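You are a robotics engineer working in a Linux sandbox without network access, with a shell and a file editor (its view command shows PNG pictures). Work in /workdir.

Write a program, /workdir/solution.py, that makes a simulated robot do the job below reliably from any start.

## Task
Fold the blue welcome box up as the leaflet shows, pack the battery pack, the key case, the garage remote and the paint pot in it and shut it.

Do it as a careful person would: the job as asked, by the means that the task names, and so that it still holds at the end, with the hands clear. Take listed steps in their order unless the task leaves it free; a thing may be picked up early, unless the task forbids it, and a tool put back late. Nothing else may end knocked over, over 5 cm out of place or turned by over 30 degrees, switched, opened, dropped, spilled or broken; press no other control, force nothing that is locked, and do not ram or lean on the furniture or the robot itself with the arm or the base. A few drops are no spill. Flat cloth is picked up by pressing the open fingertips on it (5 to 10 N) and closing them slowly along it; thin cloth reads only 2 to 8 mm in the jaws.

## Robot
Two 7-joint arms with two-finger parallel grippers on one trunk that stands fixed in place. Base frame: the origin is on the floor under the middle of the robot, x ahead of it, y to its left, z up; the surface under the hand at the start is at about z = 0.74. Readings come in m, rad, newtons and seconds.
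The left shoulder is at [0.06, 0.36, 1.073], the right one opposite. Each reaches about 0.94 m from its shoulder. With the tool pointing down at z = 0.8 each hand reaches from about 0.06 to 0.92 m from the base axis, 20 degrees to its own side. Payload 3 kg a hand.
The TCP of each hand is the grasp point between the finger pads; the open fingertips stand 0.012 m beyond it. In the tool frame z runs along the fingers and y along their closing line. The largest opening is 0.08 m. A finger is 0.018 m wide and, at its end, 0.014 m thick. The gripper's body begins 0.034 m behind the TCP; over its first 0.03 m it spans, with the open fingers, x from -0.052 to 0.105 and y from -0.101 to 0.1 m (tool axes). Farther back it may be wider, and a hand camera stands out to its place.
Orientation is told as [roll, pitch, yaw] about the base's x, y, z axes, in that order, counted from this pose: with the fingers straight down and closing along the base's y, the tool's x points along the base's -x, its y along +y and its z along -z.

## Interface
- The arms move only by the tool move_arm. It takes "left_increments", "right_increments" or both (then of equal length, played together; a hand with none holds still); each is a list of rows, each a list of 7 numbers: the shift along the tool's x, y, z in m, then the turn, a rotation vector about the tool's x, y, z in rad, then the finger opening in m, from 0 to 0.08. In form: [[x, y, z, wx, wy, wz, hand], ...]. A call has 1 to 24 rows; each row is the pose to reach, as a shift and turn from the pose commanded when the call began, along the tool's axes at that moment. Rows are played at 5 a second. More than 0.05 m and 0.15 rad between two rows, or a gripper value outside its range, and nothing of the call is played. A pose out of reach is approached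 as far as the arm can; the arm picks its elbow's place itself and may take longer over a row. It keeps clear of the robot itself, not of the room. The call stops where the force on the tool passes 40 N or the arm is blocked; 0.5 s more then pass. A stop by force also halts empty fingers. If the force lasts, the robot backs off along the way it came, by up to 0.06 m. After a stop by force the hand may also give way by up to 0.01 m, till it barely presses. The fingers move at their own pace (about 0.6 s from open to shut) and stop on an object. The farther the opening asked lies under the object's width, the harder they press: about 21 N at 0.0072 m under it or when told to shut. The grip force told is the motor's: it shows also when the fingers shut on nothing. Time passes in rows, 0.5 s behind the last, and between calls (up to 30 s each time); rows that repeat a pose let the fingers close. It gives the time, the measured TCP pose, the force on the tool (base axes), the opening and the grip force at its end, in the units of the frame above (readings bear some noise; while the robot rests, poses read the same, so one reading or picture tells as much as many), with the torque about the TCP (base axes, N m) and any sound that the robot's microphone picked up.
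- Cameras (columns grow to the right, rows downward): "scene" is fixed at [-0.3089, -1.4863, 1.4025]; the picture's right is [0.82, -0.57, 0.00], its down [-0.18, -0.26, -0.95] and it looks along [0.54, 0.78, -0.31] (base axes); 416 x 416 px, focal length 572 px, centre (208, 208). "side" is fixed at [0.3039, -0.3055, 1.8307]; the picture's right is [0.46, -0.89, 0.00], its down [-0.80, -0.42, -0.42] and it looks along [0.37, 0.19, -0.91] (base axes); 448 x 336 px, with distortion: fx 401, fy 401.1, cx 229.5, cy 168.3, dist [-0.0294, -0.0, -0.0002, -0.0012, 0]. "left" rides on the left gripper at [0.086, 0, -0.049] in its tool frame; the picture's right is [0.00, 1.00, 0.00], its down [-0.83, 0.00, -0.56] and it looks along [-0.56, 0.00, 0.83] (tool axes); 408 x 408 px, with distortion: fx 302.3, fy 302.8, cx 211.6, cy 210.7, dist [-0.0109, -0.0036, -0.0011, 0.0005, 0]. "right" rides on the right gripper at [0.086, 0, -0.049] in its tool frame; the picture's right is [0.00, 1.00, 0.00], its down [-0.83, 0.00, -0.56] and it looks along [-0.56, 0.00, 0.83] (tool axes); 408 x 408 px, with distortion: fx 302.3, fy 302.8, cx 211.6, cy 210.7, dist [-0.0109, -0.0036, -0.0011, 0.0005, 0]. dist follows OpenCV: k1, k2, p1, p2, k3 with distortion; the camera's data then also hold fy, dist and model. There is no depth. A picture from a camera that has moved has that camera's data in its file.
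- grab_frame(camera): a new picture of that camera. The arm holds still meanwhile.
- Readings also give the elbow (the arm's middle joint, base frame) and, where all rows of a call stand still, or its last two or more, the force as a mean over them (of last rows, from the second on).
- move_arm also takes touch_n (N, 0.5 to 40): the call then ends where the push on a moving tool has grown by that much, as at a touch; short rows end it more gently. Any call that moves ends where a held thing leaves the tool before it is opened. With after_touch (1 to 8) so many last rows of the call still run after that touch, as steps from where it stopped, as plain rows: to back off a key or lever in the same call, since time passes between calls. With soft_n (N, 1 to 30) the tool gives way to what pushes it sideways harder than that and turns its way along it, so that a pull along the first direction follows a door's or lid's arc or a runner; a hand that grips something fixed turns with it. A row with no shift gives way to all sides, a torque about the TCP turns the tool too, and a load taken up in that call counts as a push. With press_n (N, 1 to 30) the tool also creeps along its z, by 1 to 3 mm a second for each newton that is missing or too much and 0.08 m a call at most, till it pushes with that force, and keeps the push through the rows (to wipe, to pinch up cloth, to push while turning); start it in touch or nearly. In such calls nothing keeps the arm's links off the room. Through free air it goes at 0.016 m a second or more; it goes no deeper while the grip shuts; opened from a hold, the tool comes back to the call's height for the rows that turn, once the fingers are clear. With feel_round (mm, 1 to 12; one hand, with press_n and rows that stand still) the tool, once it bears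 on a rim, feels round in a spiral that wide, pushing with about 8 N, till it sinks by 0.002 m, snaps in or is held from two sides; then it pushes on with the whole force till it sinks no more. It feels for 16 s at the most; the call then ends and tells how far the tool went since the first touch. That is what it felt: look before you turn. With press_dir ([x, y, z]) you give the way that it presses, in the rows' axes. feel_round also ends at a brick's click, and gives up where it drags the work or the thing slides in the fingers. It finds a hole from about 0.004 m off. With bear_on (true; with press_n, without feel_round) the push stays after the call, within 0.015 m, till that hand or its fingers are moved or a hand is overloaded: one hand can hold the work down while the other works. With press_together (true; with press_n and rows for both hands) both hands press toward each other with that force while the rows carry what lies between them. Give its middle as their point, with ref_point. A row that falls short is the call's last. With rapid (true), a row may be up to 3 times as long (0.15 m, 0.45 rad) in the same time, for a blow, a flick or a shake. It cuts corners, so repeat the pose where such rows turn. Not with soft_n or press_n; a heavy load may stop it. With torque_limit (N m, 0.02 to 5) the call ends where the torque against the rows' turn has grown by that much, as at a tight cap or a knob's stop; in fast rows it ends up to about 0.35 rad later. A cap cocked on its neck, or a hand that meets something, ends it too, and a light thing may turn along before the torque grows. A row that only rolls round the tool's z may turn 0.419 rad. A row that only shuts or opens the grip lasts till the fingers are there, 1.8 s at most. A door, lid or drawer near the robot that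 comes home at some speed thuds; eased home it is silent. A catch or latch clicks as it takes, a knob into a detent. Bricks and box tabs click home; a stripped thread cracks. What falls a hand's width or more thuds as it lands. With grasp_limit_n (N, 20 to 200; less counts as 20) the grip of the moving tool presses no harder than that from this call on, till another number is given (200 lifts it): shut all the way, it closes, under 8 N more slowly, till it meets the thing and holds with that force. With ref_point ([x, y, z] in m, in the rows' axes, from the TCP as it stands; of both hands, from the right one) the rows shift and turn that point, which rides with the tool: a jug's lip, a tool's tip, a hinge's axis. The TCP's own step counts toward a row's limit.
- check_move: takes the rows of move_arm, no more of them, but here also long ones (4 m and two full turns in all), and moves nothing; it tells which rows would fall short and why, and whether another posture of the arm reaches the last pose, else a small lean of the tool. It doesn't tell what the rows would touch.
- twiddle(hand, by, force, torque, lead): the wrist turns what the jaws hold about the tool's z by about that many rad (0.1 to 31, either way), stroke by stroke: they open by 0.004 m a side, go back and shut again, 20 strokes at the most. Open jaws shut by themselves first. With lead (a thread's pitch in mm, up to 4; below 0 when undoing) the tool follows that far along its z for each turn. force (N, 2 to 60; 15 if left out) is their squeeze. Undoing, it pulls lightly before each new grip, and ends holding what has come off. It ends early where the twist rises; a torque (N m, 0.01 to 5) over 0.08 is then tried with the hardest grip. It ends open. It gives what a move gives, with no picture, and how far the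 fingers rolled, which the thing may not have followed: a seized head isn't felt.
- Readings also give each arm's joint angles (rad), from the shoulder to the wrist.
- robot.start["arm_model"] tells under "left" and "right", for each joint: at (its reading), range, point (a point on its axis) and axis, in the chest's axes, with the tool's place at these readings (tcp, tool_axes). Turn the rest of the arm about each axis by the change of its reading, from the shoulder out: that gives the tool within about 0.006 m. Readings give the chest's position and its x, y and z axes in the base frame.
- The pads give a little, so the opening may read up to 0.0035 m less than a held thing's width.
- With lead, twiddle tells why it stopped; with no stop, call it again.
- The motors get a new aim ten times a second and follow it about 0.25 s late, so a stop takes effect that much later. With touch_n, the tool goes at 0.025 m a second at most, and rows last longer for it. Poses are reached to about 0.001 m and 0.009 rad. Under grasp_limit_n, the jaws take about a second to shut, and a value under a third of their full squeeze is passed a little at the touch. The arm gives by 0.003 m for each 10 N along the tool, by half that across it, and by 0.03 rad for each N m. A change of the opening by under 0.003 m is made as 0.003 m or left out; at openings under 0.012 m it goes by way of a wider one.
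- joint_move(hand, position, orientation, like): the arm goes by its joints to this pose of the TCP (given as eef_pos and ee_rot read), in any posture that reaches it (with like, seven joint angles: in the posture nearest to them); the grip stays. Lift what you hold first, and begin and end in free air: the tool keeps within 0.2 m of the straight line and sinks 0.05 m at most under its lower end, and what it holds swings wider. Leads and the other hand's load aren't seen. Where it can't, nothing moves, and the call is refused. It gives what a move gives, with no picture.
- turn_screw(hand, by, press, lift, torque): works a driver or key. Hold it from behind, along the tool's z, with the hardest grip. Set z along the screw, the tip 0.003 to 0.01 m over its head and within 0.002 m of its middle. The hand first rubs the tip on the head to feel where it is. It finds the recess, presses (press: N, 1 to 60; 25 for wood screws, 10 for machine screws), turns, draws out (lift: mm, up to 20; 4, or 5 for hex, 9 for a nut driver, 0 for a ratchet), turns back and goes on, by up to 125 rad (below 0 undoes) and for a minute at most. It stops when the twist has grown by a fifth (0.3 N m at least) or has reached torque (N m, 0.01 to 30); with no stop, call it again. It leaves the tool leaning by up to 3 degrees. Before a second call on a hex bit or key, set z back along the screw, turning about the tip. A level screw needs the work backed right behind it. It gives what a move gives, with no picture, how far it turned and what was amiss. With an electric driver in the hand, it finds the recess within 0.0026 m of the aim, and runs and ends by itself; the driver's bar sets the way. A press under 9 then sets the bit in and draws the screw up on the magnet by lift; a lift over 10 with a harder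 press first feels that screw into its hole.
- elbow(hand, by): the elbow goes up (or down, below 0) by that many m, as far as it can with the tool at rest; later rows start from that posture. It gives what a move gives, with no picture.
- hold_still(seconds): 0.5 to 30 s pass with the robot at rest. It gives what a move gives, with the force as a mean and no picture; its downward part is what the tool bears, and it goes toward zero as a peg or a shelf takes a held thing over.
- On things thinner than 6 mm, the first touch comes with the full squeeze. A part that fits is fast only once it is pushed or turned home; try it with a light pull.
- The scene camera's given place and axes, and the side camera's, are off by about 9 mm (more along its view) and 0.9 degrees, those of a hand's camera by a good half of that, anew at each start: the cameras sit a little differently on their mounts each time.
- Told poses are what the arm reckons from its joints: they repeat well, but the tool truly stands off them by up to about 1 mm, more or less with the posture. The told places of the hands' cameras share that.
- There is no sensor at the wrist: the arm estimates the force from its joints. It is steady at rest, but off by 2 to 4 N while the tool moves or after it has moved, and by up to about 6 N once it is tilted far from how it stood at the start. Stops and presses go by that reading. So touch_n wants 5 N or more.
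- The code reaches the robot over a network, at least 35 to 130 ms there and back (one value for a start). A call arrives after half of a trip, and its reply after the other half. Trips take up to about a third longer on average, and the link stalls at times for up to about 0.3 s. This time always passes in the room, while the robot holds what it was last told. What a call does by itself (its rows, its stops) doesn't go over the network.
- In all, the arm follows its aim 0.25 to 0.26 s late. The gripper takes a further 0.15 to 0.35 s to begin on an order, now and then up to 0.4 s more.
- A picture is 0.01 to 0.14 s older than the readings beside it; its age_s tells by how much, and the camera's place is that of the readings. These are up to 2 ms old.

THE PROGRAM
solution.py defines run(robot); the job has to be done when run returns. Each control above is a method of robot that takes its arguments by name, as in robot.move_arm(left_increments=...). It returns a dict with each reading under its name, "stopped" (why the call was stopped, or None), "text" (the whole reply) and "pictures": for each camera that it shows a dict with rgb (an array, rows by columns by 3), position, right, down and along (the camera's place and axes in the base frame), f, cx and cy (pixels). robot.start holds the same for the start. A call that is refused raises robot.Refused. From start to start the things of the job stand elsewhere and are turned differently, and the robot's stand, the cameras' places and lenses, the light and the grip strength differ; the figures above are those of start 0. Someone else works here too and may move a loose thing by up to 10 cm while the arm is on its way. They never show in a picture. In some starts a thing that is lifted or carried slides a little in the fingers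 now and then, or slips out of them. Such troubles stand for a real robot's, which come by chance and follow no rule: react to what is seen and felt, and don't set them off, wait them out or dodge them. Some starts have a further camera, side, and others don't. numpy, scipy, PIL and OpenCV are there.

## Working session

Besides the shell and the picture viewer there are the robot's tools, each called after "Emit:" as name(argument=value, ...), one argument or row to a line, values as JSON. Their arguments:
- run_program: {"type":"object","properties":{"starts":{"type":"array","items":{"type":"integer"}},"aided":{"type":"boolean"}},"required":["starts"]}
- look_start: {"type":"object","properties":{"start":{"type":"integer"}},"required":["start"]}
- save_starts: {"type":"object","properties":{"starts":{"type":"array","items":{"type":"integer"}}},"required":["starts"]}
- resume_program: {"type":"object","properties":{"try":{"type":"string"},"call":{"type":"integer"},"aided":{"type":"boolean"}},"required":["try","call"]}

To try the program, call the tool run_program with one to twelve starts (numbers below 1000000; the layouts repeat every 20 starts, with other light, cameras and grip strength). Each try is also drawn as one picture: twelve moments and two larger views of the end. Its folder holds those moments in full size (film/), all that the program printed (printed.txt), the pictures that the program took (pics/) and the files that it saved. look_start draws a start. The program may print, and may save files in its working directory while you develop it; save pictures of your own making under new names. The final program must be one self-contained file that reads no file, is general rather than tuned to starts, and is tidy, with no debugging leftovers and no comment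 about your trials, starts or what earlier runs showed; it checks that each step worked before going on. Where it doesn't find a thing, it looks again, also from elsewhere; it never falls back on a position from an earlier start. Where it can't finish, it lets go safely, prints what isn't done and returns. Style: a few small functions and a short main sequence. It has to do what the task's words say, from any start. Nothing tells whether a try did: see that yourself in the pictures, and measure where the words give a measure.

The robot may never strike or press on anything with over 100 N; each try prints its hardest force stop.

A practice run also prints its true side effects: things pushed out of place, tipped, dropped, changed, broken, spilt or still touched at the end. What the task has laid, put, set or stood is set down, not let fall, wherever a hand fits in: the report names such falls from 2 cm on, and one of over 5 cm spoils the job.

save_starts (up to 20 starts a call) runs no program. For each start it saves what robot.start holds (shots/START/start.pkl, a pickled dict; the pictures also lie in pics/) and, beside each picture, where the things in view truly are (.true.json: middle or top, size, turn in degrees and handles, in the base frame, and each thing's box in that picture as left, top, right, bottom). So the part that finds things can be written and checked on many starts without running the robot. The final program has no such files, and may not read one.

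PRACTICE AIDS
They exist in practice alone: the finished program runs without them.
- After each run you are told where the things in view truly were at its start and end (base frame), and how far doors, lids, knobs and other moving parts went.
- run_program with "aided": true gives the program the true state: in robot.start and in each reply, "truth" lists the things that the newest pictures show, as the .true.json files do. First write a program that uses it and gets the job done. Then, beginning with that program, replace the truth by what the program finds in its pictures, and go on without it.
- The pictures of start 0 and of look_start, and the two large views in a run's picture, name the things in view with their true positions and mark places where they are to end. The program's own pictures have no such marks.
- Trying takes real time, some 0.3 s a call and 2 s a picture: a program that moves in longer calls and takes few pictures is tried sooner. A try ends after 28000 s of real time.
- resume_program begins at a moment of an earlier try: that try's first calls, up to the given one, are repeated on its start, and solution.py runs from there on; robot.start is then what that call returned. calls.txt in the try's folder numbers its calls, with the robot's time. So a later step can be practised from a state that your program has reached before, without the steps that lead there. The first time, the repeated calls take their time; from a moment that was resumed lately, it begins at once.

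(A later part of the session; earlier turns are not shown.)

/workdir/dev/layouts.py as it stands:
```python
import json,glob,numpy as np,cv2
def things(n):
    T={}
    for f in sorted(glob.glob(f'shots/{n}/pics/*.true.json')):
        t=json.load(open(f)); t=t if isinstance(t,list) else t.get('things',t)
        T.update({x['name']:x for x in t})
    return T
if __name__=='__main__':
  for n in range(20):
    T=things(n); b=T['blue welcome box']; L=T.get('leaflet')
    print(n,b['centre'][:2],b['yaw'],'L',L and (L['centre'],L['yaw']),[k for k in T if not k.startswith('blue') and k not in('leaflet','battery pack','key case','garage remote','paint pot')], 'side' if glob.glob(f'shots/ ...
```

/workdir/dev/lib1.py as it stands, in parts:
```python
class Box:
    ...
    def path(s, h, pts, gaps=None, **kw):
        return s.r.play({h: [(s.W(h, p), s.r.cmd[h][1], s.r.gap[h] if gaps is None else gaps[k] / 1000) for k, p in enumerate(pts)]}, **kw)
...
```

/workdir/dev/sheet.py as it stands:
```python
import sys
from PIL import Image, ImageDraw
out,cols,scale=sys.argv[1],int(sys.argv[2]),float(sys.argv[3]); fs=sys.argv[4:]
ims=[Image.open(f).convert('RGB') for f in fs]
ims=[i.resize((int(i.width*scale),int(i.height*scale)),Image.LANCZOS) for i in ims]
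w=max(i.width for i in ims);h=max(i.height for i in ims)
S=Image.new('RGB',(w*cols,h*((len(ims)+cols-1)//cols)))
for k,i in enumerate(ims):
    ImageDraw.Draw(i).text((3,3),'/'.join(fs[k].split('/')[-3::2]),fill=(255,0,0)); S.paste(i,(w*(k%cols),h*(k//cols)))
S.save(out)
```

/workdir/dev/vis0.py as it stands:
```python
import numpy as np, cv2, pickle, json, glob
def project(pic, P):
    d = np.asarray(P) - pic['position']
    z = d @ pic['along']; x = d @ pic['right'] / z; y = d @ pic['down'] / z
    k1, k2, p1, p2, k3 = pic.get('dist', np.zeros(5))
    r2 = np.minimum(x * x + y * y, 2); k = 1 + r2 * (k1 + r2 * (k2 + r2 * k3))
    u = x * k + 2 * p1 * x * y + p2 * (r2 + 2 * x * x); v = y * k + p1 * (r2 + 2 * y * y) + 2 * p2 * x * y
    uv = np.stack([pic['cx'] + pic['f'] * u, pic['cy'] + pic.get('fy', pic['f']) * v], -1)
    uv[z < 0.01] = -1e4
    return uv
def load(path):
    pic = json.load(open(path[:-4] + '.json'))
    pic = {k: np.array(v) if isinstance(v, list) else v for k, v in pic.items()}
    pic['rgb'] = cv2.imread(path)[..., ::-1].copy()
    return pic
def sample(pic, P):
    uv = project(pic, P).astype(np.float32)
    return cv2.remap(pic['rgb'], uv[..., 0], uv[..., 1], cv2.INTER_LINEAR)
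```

```bash
cd /workdir && cat runs/008_start8/log.txt | cut -c1-170; echo; cat runs/01[0-5]_start8/log.txt | tail -75 | cut -c1-170
```

```text
press dz -0.1 t5.7 cmd [-68.   70.   -4.9] d [-0.3 -0.1  7.9] F [-3.7  7.2 20.3] g79.9  | box [0.51, -0.053, 0.741] yaw 5 tilt 0
press dz -0.6 t7.8 cmd [-116.  -120.     0.6] d [-0.8  0.4  2.4] F [-5.   0.4  7.9] g0.0  | box [0.511, -0.053, 0.741] yaw 5 tilt 0
edge t11.3 cmd [-112.  -159.9    0.8] d [-0.8 -2.2  0.2] F [-2.1 -6.   1.4] g0.0  | box [0.511, -0.054, 0.741] yaw 5 tilt 0
arc 90 t15.4 cmd [-112.  -102.7   59.9] d [-0.7  0.2  1.6] F [-1.9 -2.   3.4] g0.0 lfe=90.2 | box [0.511, -0.054, 0.741] yaw 5 tilt 0
arc 170 t19.4 cmd [-112.   -37.    13.6] d [0.2 0.1 0.4] F [-1.4 -0.4  0.4] g0.0 lfe=169.6 | box [0.511, -0.054, 0.741] yaw 5 tilt 0
free t21.4 cmd [-112.   -78.5   81.8] d [-1.1 -0.5  0.3] F [-0.4 -1.2  0. ] g0.0 lfe=90.8 | box [0.511, -0.054, 0.741] yaw 5 tilt 0
press dz -0.1 t26.8 cmd [68. 70. -5.] d [ 0.1 -0.5  8. ] F [-3.6  5.7 19.2] g79.9  | box [0.511, -0.054, 0.741] yaw 5 tilt 0
press dz -0.6 t28.9 cmd [ 116. -140.   -0.] d [-0.1 -0.3  3. ] F [-4.9 -0.6  6.3] g0.0  | box [0.511, -0.054, 0.741] yaw 5 tilt 0
edge t32.3 cmd [ 112.  -159.9    0.8] d [-0.5 -2.5  0.2] F [-0.6 -5.   1.3] g0.0  | box [0.511, -0.054, 0.741] yaw 5 tilt 0
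arc 90 t36.5 cmd [ 112.  -102.7   59.9] d [-0.2  0.2  1.4] F [-2.4 -2.7  4.3] g0.0 rfe=89.9 | box [0.511, -0.054, 0.741] yaw 5 tilt 0
arc 170 t41.4 cmd [112.  -37.   13.6] d [-0.5 -0.1  0.5] F [-2.2 -0.1  3.1] g0.0 rfe=169.1 | box [0.511, -0.054, 0.741] yaw 5 tilt 0
free t43.4 cmd [112.  -78.5  81.8] d [-0.6 -0.5  0.1] F [-1.5  0.4  0.9] g0.0 rfe=93.8 | box [0.511, -0.054, 0.741] yaw 5 tilt 0
press dz -0.9 t48.8 cmd [  33.  -135.    -4.7] d [ 0.4 -0.5  7.7] F [-6.3 -3.9 21.2] g79.9 lfe=90.7 rfe=93.7 wt=0.5 | box [0.512, -0.054, 0.741] yaw 5 tilt 0
press dz 0.3 t50.9 cmd [116.  120.   -0.4] d [-1.  -0.2  3.4] F [-3.7  4.   7.4] g0.0 lfe=90.7 rfe=93.7 wt=0.6 | box [0.512, -0.054, 0.741] yaw 5 tilt 0
edge t54.5 cmd [132.  153.5   0.8] d [0.3 2.9 0.7] F [0.2 6.5 4. ] g0.0 lfe=90.7 rfe=93.7 wt=0.6 | box [0.512, -0.054, 0.742] yaw 5 tilt 0
arc 90 t58.6 cmd [132.  102.6  53.6] d [ 0.4 -0.3  3.1] F [-0.   1.7  5.5] g0.0 lfe=90.7 rbe=88.9 rfe=93.7 wt=0.6 | box [0.512, -0.054, 0.741] yaw 5 tilt 0
arc 170 t62.2 cmd [132.   43.1  12.5] d [-0.3 -0.3  0.6] F [1.  0.4 0.8] g0.0 lfe=90.7 rbe=169.6 rfe=93.7 wt=0.6 | box [0.512, -0.054, 0.741] yaw 5 tilt 0
free t64.2 cmd [132.   80.7  75.9] d [-1.   0.4  0.3] F [ 0.9  0.1 -0.7] g0.0 lfe=90.7 rbe=89.4 rfe=93.7 wt=0.6 | box [0.512, -0.054, 0.741] yaw 5 tilt 0
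press dz -0.9 t69.8 cmd [ -33. -135.   -5.] d [0.1 0.3 8. ] F [-8.8 -2.8 23.3] g79.9 lfe=90.7 rfe=93.7 wt=0.6 | box [0.511, -0.054, 0.742] yaw 5 tilt 0
edge t72.6 cmd [-132.   153.5    0.8] d [-0.8  2.5  0. ] F [-1.   9.1  2.4] g0.0 lfe=90.7 rfe=93.7 wt=0.7 | box [0.511, -0.054, 0.742] yaw 5 tilt 0
arc 90 t76.7 cmd [-132.   102.6   53.6] d [-0.8 -0.4  2.7] F [-3.1  1.4  7.9] g0.0 lbe=89.1 lfe=90.7 rfe=93.7 wt=0.7 | box [0.511, -0.054, 0.741] yaw 5 tilt 0
arc 170 t80.7 cmd [-132.    43.1   12.5] d [-0.7  0.4  0.3] F [ 0.6 -0.9  0.6] g0.0 lbe=169.8 lfe=90.7 rfe=93.7 wt=0.7 | box [0.511, -0.054, 0.742] yaw 5 tilt 0
free t82.7 cmd [-132.    80.7   75.9] d [-0.8  0.7 -0.5] F [ 0.1 -0.1 -0.7] g0.0 lbe=91.1 lfe=90.7 rfe=93.7 wt=0.7 | box [0.511, -0.054, 0.742] yaw 5 tilt 0
press dz 0.1 t87.7 cmd [22.  48.  -4.8] d [ 0.2 -0.2  7.8] F [-5.5  5.4 18.5] g79.9 lbe=91 lfe=90.7 rbe=89.2 rfe=93.7 wt=0.7 | box [0.512, -0.054, 0.741] yaw 5 tilt 0
side 30 t90.6 cmd [-77.8 -93.2  49. ] d [-2.6  0.1 -1.3] F [-7.9 -1.2  0. ] g79.9 lbe=91 lfe=95.7 ls=14.9 rbe=89.2 rfe=93.6 wt=0.7 | box [0.516, -0.055, 0.741] yaw 6 tilt
side 60 t92.2 cmd [-50.5 -93.2  55.8] d [-1.3  0.5  3.1] F [-7.8 -1.9  8.9] g79.9 lbe=91 lfe=95.7 ls=44.7 rbe=89.2 rfe=93.6 wt=0.7 | box [0.516, -0.055, 0.741] yaw 7 tilt
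side 91 t94.0 cmd [-22.7 -93.2  47.5] d [2.2 1.  6.4] F [ 0.1  1.  13.2] g79.7 lbe=90.9 lfe=95.1 ls=77.1 rbe=89.2 rfe=93.6 wt=0.7 | box [0.516, -0.055, 0.741] yaw 7 tilt 
pressed t96.5 cmd [-22.7 -93.2  44.5] d [3.7 0.9 8.5] F [ 2.9  1.3 17.6] g79.2 lbe=90.9 lfe=95.2 ls=79.3 rbe=89.2 rfe=93.6 wt=0.7 | box [0.516, -0.055, 0.741] yaw 7 tilt 
free t98.5 cmd [-69.5 -93.2  83.2] d [-0.7 -0.1 -0.8] F [-1.4 -0.2  0.8] g79.9 lbe=90.9 lfe=90.7 ls=41.8 rbe=89.2 rfe=93.6 wt=0.7 | box [0.516, -0.055, 0.741] yaw 7 tilt 
press dz 0.1 t103.9 cmd [-22.  48.  -5.] d [ 0.2 -0.2  8. ] F [-0.9  4.3 17.5] g79.9 lbe=90.9 lfe=90.7 ls=41.7 rbe=89.2 rfe=93.6 wt=0.7 | box [0.516, -0.056, 0.741] yaw 6
side 30 t106.8 cmd [ 77.8 -93.2  49. ] d [ 3.1 -0.6  2.9] F [5.6 0.  3.5] g79.9 lbe=90.9 lfe=90.7 ls=41.7 rbe=89.2 rfe=93.2 rs=26.1 wt=0.7 | box [0.515, -0.057, 0.741] ya
side 60 t108.3 cmd [ 50.5 -93.2  55.8] d [ 1.9 -0.7  2.6] F [ 3.5 -0.1  6.9] g79.9 lbe=90.9 lfe=90.7 ls=41.7 rbe=89.2 rfe=92.7 rs=55.3 wt=0.7 | box [0.515, -0.057, 0.741]
side 91 t110.1 cmd [ 22.7 -93.2  47.5] d [ 1.  -0.4  2.2] F [1.1 0.2 3.6] g79.9 lbe=90.9 lfe=90.7 ls=41.7 rbe=89.2 rfe=94 rs=85.6 wt=0.7 | box [0.515, -0.057, 0.741] yaw 
pressed t110.9 cmd [ 22.7 -93.2  44.5] d [0.2 0.3 4.1] F [-3.1  0.6  8.5] g79.7 lbe=90.9 lfe=90.7 ls=41.7 rbe=89.2 rfe=95 rs=86.7 wt=0.7 | box [0.515, -0.057, 0.741] yaw 
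b off t112.0 cmd [ 22.7 -93.2  44.5] d [0.4 0.2 4.1] F [-3.6  0.1  9.1] g79.4 lbe=90.9 lfe=90.7 ls=41.7 rbe=89.2 rfe=94.8 rs=86.7 wt=0.7 | box [0.515, -0.057, 0.741] yaw 
on ear t114.2 cmd [-41.4  93.1  62.5] d [ 0.3 -1.   2.9] F [ 0.9 -0.3  6.5] g79.9 lbe=91.7 lfe=90.7 ls=42.2 rbe=89.2 rfe=94.8 rs=86.9 wt=0.7 | box [0.515, -0.057, 0.741] 
pedal 71 t115.7 cmd [-16.7  93.1  54.8] d [ 0.  -0.9  2.8] F [ 1.  -1.1  6.9] g79.9 lbe=92 lfe=90.7 ls=65.1 rbe=89.2 rfe=94.8 rs=87 wt=0.7 | box [0.515, -0.057, 0.741] ya
pedal 90 t117.1 cmd [-0.  93.1 45. ] d [ 0.4 -0.7  3.5] F [ 2.3 -0.6  7.2] g79.7 lbe=92 lfe=90.7 ls=84.2 rbe=89.2 rfe=94.8 rs=87 wt=0.7 | box [0.515, -0.057, 0.741] yaw 6
held t118.0 cmd [-0.  93.1 37.5] d [ 1.9 -1.6  8.4] F [ 2.8  0.7 18.1] g78.0 lbe=93.4 lfe=90.7 ls=87.4 rbe=90 rfe=94.8 rs=87.4 wt=0.7 | box [0.515, -0.057, 0.741] yaw 6 t
f off t118.8 cmd [-0.  93.1 37.5] d [ 2.4 -1.8  8.6] F [ 3.  -0.9 17.2] g78.5 lbe=93.7 lfe=90.7 ls=87.9 rbe=90.2 rfe=93.6 rs=86.4 wt=0.7 | box [0.515, -0.057, 0.741] yaw 
edge t124.8 cmd [  -0.  -209.8    0.8] d [-0.6 -3.7  0.1] F [ -0.9 -11.1   1. ] g0.0 lbe=94.5 lfe=90.7 ls=88.1 rbe=90.8 rfe=93.6 rs=86.3 wt=0.7 | box [0.514, -0.057, 0.74
arc 90 t128.9 cmd [   0.  -166.1   46.4] d [-0.2 -0.3 -0.3] F [-1.5 -2.2  0.5] g0.0 lbe=133.7 lfe=90.5 ls=91.5 rbe=126.4 rfe=93.4 rs=89 | box [0.512, -0.027, 0.741] yaw 6
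arc 100 t129.9 cmd [   0.  -158.3   46. ] d [-0.4 -0.1  0.1] F [-1.5 -1.4  0.7] g0.0 lbe=133.8 lfe=90.5 ls=91.5 rbe=126.4 rfe=93.4 rs=89 | box [0.512, -0.027, 0.741] yaw 
free t131.2 cmd [  -0.  -157.2   71.9] d [-0.8 -0.1 -0.7] F [-0.9 -1.5 -0.1] g0.0 lbe=133.8 lfe=90.5 ls=91.7 rbe=126.4 rfe=93.4 rs=89 | box [0.512, -0.027, 0.741] yaw 6 t
behind t133.6 cmd [   0.  -223.3   21.2] d [-0.8 -0.7 -0.2] F [-0.8  0.5  1.1] g31.9 lbe=134 lfe=90.5 ls=91.5 rbe=126.6 rfe=93.4 rs=89 | box [0.512, -0.027, 0.741] yaw 6 
raise 0.22 t135.3 cmd [   0.  -188.3   51.4] d [-0.9 -0.5 -0.1] F [-0.9 -1.2  0.9] g31.9 lbe=134 lfe=90.5 ls=91.5 rbe=126.6 rfe=93.4 rs=89 | box [0.512, -0.027, 0.741] ya
raise 0.48 t137.1 cmd [   0.  -153.4   69.7] d [-0.8 -0.3 -0.7] F [-1.  -0.8  0. ] g31.9 lbe=134 lfe=90.5 ls=91.4 rbe=126.6 rfe=93.4 rs=88.9 | box [0.512, -0.027, 0.741] 
raise 0.74 t138.8 cmd [  -0.  -119.    69.8] d [-0.4 -0.1  0. ] F [-2.2 -1.5 -0.7] g31.9 lbe=134 lfe=90.5 ls=91.4 rbe=126.6 rfe=93.4 rs=88.9 | box [0.512, -0.027, 0.741] 
raise 1.00 t140.6 cmd [ -0.  -91.1  54.2] d [-0.3 -0.1 -0.7] F [-2.2 -1.5  0.4] g31.9 lbe=134 lfe=90.5 ls=91.4 rbe=126.6 rfe=93.4 rs=88.9 | box [0.512, -0.027, 0.741] yaw
down t141.8 cmd [ -0. -93.  40.] d [0.  0.  0.2] F [-2.  -2.   0.7] g31.9 lbe=134 lfe=90.5 ls=91.4 rbe=126.6 rfe=93.4 rs=88.9 | box [0.512, -0.027, 0.741] yaw 6 tilt 0
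down t142.9 cmd [ -0. -93.  30.] d [-0.6 -0.   0.2] F [-0.7 -1.8  2.1] g31.9 lbe=134 lfe=90.5 ls=91.3 rbe=126.6 rfe=93.4 rs=88.9 | box [0.512, -0.027, 0.741] yaw 6 tilt 0
down t143.9 cmd [ -0. -93.  24.] d [-0.5 -0.3 -0.4] F [-0.4 -0.7  2.5] g31.9 lbe=134 lfe=90.5 ls=91.3 rbe=126.6 rfe=93.4 rs=88.9 | box [0.512, -0.027, 0.741] yaw 6 tilt 0
pinch t145.7 cmd [ -0. -93.  24.] d [-0.6 -0.2 -0.3] F [-0.5 -0.8  2.5] g22.1 lbe=134 lfe=90.5 ls=91.3 rbe=126.6 rfe=93.4 rs=88.9 | box [0.512, -0.027, 0.741] yaw 6 tilt 
pinch t147.5 cmd [ -0. -93.  24.] d [-0.7 -0.2 -0.3] F [-0.4 -0.7  2.5] g13.9 lbe=134 lfe=90.5 ls=91.3 rbe=126.6 rfe=93.4 rs=88.9 | box [0.512, -0.027, 0.741] yaw 6 tilt 
pinch t149.2 cmd [ -0. -93.  24.] d [-0.8 -0.2 -0.2] F [-0.4 -0.7  2.5] g10.1 lbe=134.1 lfe=90.5 ls=91.3 rbe=126.7 rfe=93.4 rs=88.9 | box [0.512, -0.027, 0.741] yaw 6 til
pinch t151.8 cmd [ -0. -93.  24.] d [-0.5 -0.3  0. ] F [-0.7 -0.6  1.9] g6.0 lbe=134.1 lfe=90.5 ls=91.3 rbe=126.7 rfe=93.4 rs=88.8 | box [0.512, -0.027, 0.741] yaw 6 tilt
open t153.6 cmd [ -0. -93.  24.] d [-0.6 -0.3  0.1] F [-0.7 -0.6  1.9] g25.0 lbe=134.1 lfe=90.5 ls=91.3 rbe=126.7 rfe=93.4 rs=88.8 | box [0.512, -0.027, 0.741] yaw 6 tilt
off t154.6 cmd [ -0. -93.  80.] d [-0.9 -0.7 -0.9] F [-0.9 -1.  -1.4] g25.0 lbe=134.1 lfe=90.5 ls=91.2 rbe=126.7 rfe=93.4 rs=88.8 | box [0.512, -0.027, 0.741] yaw 6 tilt 
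off t155.5 cmd [-0.  93.1 80. ] d [-0.7  0.1 -0.2] F [ 0.6 -0.7 -0.7] g79.9 lbe=91.6 lfe=90.5 ls=53 rbe=89.7 rfe=93.4 rs=50.8 | box [0.512, -0.027, 0.741] yaw 6 tilt 0

pinch 4 t160 0,-93,9 d 0.6,2.3,1.8 F -3,2,3 g15.6 fw=89.1 iw=98.1 wt=73.4
pinch 28 t163 0,-93,9 d 0.6,-0.3,1.9 F -4,-3,3 g9.1 fw=90 iw=109.9 ls=88.3 rs=88.3 wt=70.2 | box [0.518, -0.059, 0.741] 6 0
down t163 0,-93,7 d 0.6,-0.2,3.9 F -6,-4,10 g9.1 
down t164 0,-93,4 d 0.6,-0.2,6.9 F -8,-5,16 g9.1 
down t165 0,-93,1 d 0.7,-0.2,9.9 F -11,-6,23 g9.1 
down t166 0,-93,-2 d 0.8,-0.2,12.6 F -14,-7,30 g9.1 iw=109.7 wt=70.5
rock t166 -0,-95,4 d 0.9,1.7,6.6 F -6,-0,15 g9.1 
rock t167 -0,-97,4 d 0.9,3.7,6.6 F -6,5,15 g9.1 iw=109.5
rock t168 -0,-97,-0 d 0.9,3.7,10.6 F -9,3,24 g9.1 
rock t169 0,-93,4 d 0.9,-0.3,6.6 F -9,-5,17 g9.1 
rock t169 0,-90,4 d 1.0,-3.2,6.6 F -7,-10,16 g9.1 
rock t170 0,-90,-0 d 1.1,-3.0,10.5 F -10,-12,26 g9.1 fw=90.4 iw=109.7 | box [0.518, -0.058, 0.741] 6 0
rock t171 0,-93,-0 d 1.1,0.0,10.5 F -10,-7,25 g9.1 
clock: 170.9
left_eef_pos: [0.5082, 0.0263, 0.7552]
left_ee_rot: [0.002, -0.005, -1.473]
left_force: [0.8, 1.0, 20.4]
left_torque: [0.08, 0.23, -0.09]
left_finger_gap: 0.0139
left_gripper_force: 0.0
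left_joint angles: [0.353, 0.632, 0.251, 2.131, -0.363, 0.415, -0.583]
left_elbow: [0.289, 0.254, 1.2809]
right_eef_pos: [0.5278, -0.1507, 0.7618]
right_ee_rot: [0.002, -0.004, 0.098]
right_force: [-9.4, -7.8, 25.4]
right_torque: [0.08, -0.32, 0.09]
right_finger_gap: 0.0091
right_gripper_force: 27.6
right_joint angles: [0.461, 0.515, -0.033, 2.313, 0.058, 0.312, 0.279]
right_elbow: [0.265, -0.2609, 1.308]
right joints allow a turn about the tool's z of: [2.269, -4.712]
chest position: [-0.0009, -0.0001, 1.0729]
chest axes: [[1.0, 0.0, 0.0009], [0.0, 1.0, 0.0], [-0.0009, 0.0, 1.0]]
open t172 0,-93,3 d 0.8,2.0,3.9 F -5,-0,10 g25.2 fw=88.8 iw=98.6 ls=87.8 rs=87.8 wt=68.1
open t174 0,-93,10 d 0.7,1.2,0.0 F -2,2,1 g50.9 fw=87.9 iw=90.9 ls=86.7 rs=86.7 wt=58
down t158 0,-93,3 d 0.7,2.6,3.5 F -4,2,7 g22.1 bw=0.3 fw=88.8 iw=94.7 lbe=90.9 ls=88.1 l=-0.4 rbe=89.3 rs=88.1 wt=73.6 | box [0.518, -0.058, 0.741] 6 0
pinch 6 t160 0,-93,3 d 0.7,2.9,3.4 F -3,3,7 g16.1 fw=89.1 iw=97.9
pinch 23 t163 0,-93,3 d 1.1,0.1,3.6 F -5,-4,7 g9.1 fw=90 iw=109.8 ls=88.3 rs=88.3 wt=70.2
down t164 0,-93,-2 d 1.1,0.1,8.5 F -11,-7,19 g9.1 
down t165 0,-93,-6 d 1.2,0.1,12.5 F -14,-8,30 g9.1 iw=109.3 wt=70.8
open t168 0,-93,-6 d 0.8,0.6,13.1 F -3,0,1 g14.4 fw=89.7 iw=107.9 wt=67.9
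pinch t169 0,-93,-6 d 1.1,-0.1,12.9 F -5,-2,4 g9.1 fw=90.1 iw=111.8 wt=68.2
open t171 0,-93,-6 d 1.1,0.5,13.0 F -2,1,2 g14.4 fw=89.7 iw=108.5 wt=67.3
open t172 0,-93,3 d 1.0,0.6,3.9 F -4,-0,8 g25.7 iw=101
open t173 0,-93,12 d 0.4,0.8,0.4 F -3,0,0 g39.8 fw=88.5 iw=96.2 ls=87.1 rs=87.1 wt=61.2
down 2 [0.41, -0.42, 0.17] t158 0,-93,3 d 0.7,2.6,3.5 F -4,2,7 g22.1 bw=0.3 fw=88.8 iw=94.7 lbe=90.9 ls=88.1 l=-0.4 rbe=89.3 rs=88.1 wt=73.6 | box [0.518, -0.058, 0.741] 
pinch 28 [0.25, -0.98, 0.19] t160 0,-93,3 d 0.8,1.2,3.5 F -4,-3,5 g12.0 fw=89.6 iw=106 wt=69.9
relax 13 [0.24, -0.27, 0.19] t162 0,-93,2 d 0.9,0.1,4.5 F -6,-5,11 g9.1 fw=90 iw=109.3 ls=88.3 rs=88.3 wt=70.7
down 13 [0.27, -0.7, 0.2] t162 0,-93,-2 d 1.0,0.0,8.5 F -11,-7,19 g9.1 wt=70.9
down 13 [0.17, -0.43, 0.22] t163 0,-93,-6 d 1.1,0.0,12.1 F -14,-9,29 g9.4 fw=89.8 iw=106.5 wt=73.7
open 0 [0.32, -0.26, 0.07] t165 0,-93,12 d 0.5,0.7,1.1 F -2,-2,-0 g14.4 iw=105.7 wt=73.1
pinch 27 [0.38, -0.03, 0.19] t166 0,-93,12 d 0.4,-0.1,0.3 F -2,-5,0 g9.1 iw=107.3 wt=72.8
tilt 5 28 [0.7, 0.0, 0.03] t167 0,-93,12 d 0.6,0.3,1.2 F -1,-4,1 g9.6 bw=0.6 fw=90.5 iw=107.1 ls=88.5 l=-0.2 wt=73.1 | box [0.518, -0.058, 0.742] 6 0
tilt 10 27 [0.83, -0.19, 0.03] t168 0,-93,12 d 0.7,0.5,1.4 F -2,-4,2 g10.8 iw=106.8 rs=88.5 wt=73.4 | box [0.518, -0.058, 0.742] 6 1
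tilt 15 28 [0.96, -0.32, -0.03] t169 0,-93,12 d 0.8,0.8,1.3 F -2,-5,3 g12.5 bw=0.8 iw=106.5 wt=73.8
tilt 20 28 [2.65, 0.49, -0.02] t170 0,-93,12 d 1.7,1.2,4.5 F -6,-4,6 g13.0 bw=1.8 | box [0.519, -0.058, 0.744] 6 2
open 0 [1.82, -0.22, 0.15] t171 0,-93,12 d 2.3,-1.6,4.8 F -3,-10,8 g25.0 bw=0.3 fw=89.7 iw=106.7 ls=88.3 rs=88.2 wt=72.1 | box [0.519, -0.058, 0.741] 6 0
open 0 [0.17, -0.17, 0.0] t173 0,-93,12 d 0.5,0.8,0.4 F -1,-0,0 g40.1 
down 2 t158 0,-93,3 d 0.7,2.6,3.5 F -4,2,7 g22.1 bw=0.3 fw=88.8 iw=94.7 lbe=90.9 ls=88.1 l=-0.4 rbe=89.3 rs=88.1 wt=73.6 | box [0.518, -0.058, 0.741] 6 0
pinch 28 t160 0,-93,3 d 0.8,1.2,3.5 F -4,-3,5 g12.0 fw=89.6 iw=106 wt=69.9
relax 13 t162 0,-93,2 d 0.9,0.1,4.5 F -6,-5,11 g9.1 fw=90 iw=109.3 ls=88.3 rs=88.3 wt=70.7
down 13 t162 0,-93,-2 d 1.0,0.0,8.5 F -11,-7,19 g9.1 wt=70.9
down 13 t163 0,-93,-6 d 1.1,0.0,12.1 F -14,-9,29 g9.4 fw=89.8 iw=106.5 wt=73.7
open 0 t165 0,-93,12 d 0.5,0.7,1.1 F -2,-2,-0 g25.2 iw=105.7 wt=73.1
up 0 t166 0,-93,70 d 0.3,0.7,0.4 F -0,-1,1 g25.2 
over 0 t169 0,-90,60 d 0.5,0.2,0.8 F -1,-1,1 g79.9 
press 0 t170 0,-90,53 d 0.2,0.9,0.9 F -1,-1,1 g79.9 
press 0 t170 0,-90,50 d 0.9,0.3,2.9 F -2,-2,6 g79.9 
press 0 t171 0,-90,47 d 1.0,0.4,5.6 F -5,-2,12 g79.9 iw=104.8 wt=74
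press 0 t172 0,-90,44 d 1.1,0.8,7.5 F -7,-3,18 g79.9 iw=98.9 ls=88.6 rs=88.6 wt=80.1 heard: click, click
press 0 t172 0,-90,41 d 1.1,1.3,10.4 F -8,-2,24 g79.9 fw=90.3
press 0 t173 0,-90,38 d 1.1,1.7,13.2 F -9,-2,30 g79.9 fw=90.5 iw=94.5 ls=88.9 rs=88.9 wt=84.7
press 0 t174 0,-90,50 d 0.8,0.9,1.8 F -1,-1,4 g79.9 fw=89.4 iw=93.9 wt=85.3
press 0 t175 0,-90,60 d 0.9,0.2,0.7 F -1,-0,1 g79.9 
off 0 t176 0,-90,80 d 0.6,0.6,0.3 F -2,-1,-0 g79.9 | box [0.517, -0.058, 0.741] 6 0
```

View /workdir/start0/pics/000_side.png

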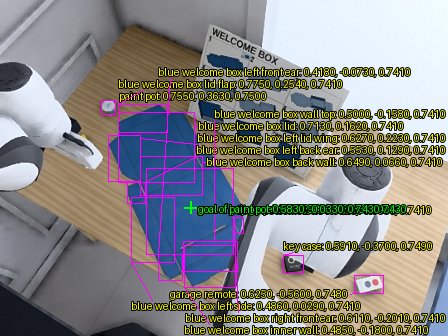

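```bash
cd /workdir && cat > tmp/col.py <<'E'
import sys; sys.path.insert(0,'dev')
from vis0 import *
from layouts import things
TP=np.load('dev/true_poses.npy')
def R(a): return np.array([[np.cos(a),-np.sin(a),0],[np.sin(a),np.cos(a),0],[0,0,1]])
for n in (20,22,23,24,26,27,29,30,32,33,35,37):
    x,y,a=TP[n%20]
    for f in ('005_left','003_right','009_left','010_right'):
        p=load(f'runs/033_start{n}/pics/{f}.png')
        g=np.stack(np.meshgrid(np.arange(-70,71,5),np.arange(-180,340,5),[3]),-1).reshape(-1,1,3)/1000
        c=sample(p,g@R(a).T+[x,y,.74]).reshape(-1,3).astype(float); c=c[c.sum(1)>0]
        g=np.stack(np.meshgrid([-160,-155,-150,150,155,160],np.arange(-180,340,3),[0]),-1).reshape(-1,1,3)/1000
        w=sample(p,g@R(a).T+[x,y,.74]).reshape(-1,3).astype(float); w=w[w.sum(1)>0]
        ch=lambda c:np.percentile((c[:,2]-c[:,0])/c.sum(1),[10,50,90]).round(2)
        print(n,f,np.median(c,0),ch(c),np.median(w,0),ch(w))
E
python tmp/col.py; python dev/sheet.py tmp/s.png 4 0.9 runs/033_start{20,26,35}/pics/{002_left,006_right,009_left,010_right}.png
```

```text
20 005_left [ 67. 120. 178.] [0.28 0.31 0.36] [214. 187. 145.] [-0.16 -0.13 -0.01]
20 003_right [ 56.  104.  152.5] [0.27 0.31 0.36] [185. 161. 120.] [-0.17 -0.15 -0.02]
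20 009_left [ 54. 108. 166.] [0.29 0.33 0.38] [223.5 198.  163. ] [-0.16 -0.11 -0.01]
20 010_right [ 63. 109. 160.] [0.27 0.29 0.32] [235. 201. 154.] [-0.16 -0.14 -0.12]
22 005_left [ 68. 116. 168.] [0.26 0.29 0.32] [201. 172. 133.] [-0.16 -0.14 -0.05]
22 003_right [ 58. 105. 154.] [0.27 0.3  0.34] [186. 157. 118.] [-0.17 -0.15 -0.04]
22 009_left [ 57. 103. 152.] [0.27 0.31 0.34] [187. 157. 119.] [-0.17 -0.15  0.13]
22 010_right [ 65. 111. 163.] [0.26 0.29 0.32] [142.  129.  124.5] [-0.18 -0.03  0.28]
23 005_left [ 63. 111. 163.] [0.27 0.3  0.33] [185. 159. 132.] [-0.16 -0.13 -0.01]
23 003_right [ 42.  92. 143.] [0.33 0.37 0.39] [155. 134. 102.] [-0.16 -0.12  0.04]
23 009_left [ 44.  83. 125.] [0.29 0.32 0.35] [159.  136.  102.5] [-0.17 -0.14 -0.12]
23 010_right [ 63. 115. 174.] [0.28 0.31 0.34] [225.5 197.  154. ] [-0.15 -0.12 -0.1 ]Traceback (most recent call last):
  File "/workdir/tmp/col.py", line 9, in <module>
    p=load(f'runs/033_start{n}/pics/{f}.png')
  File "/workdir/dev/vis0.py", line 12, in load
    pic = json.load(open(path[:-4] + '.json'))
                    ~~~~^^^^^^^^^^^^^^^^^^^^^
FileNotFoundError: [Errno 2] No such file or directory: 'runs/033_start24/pics/005_left.json'
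```

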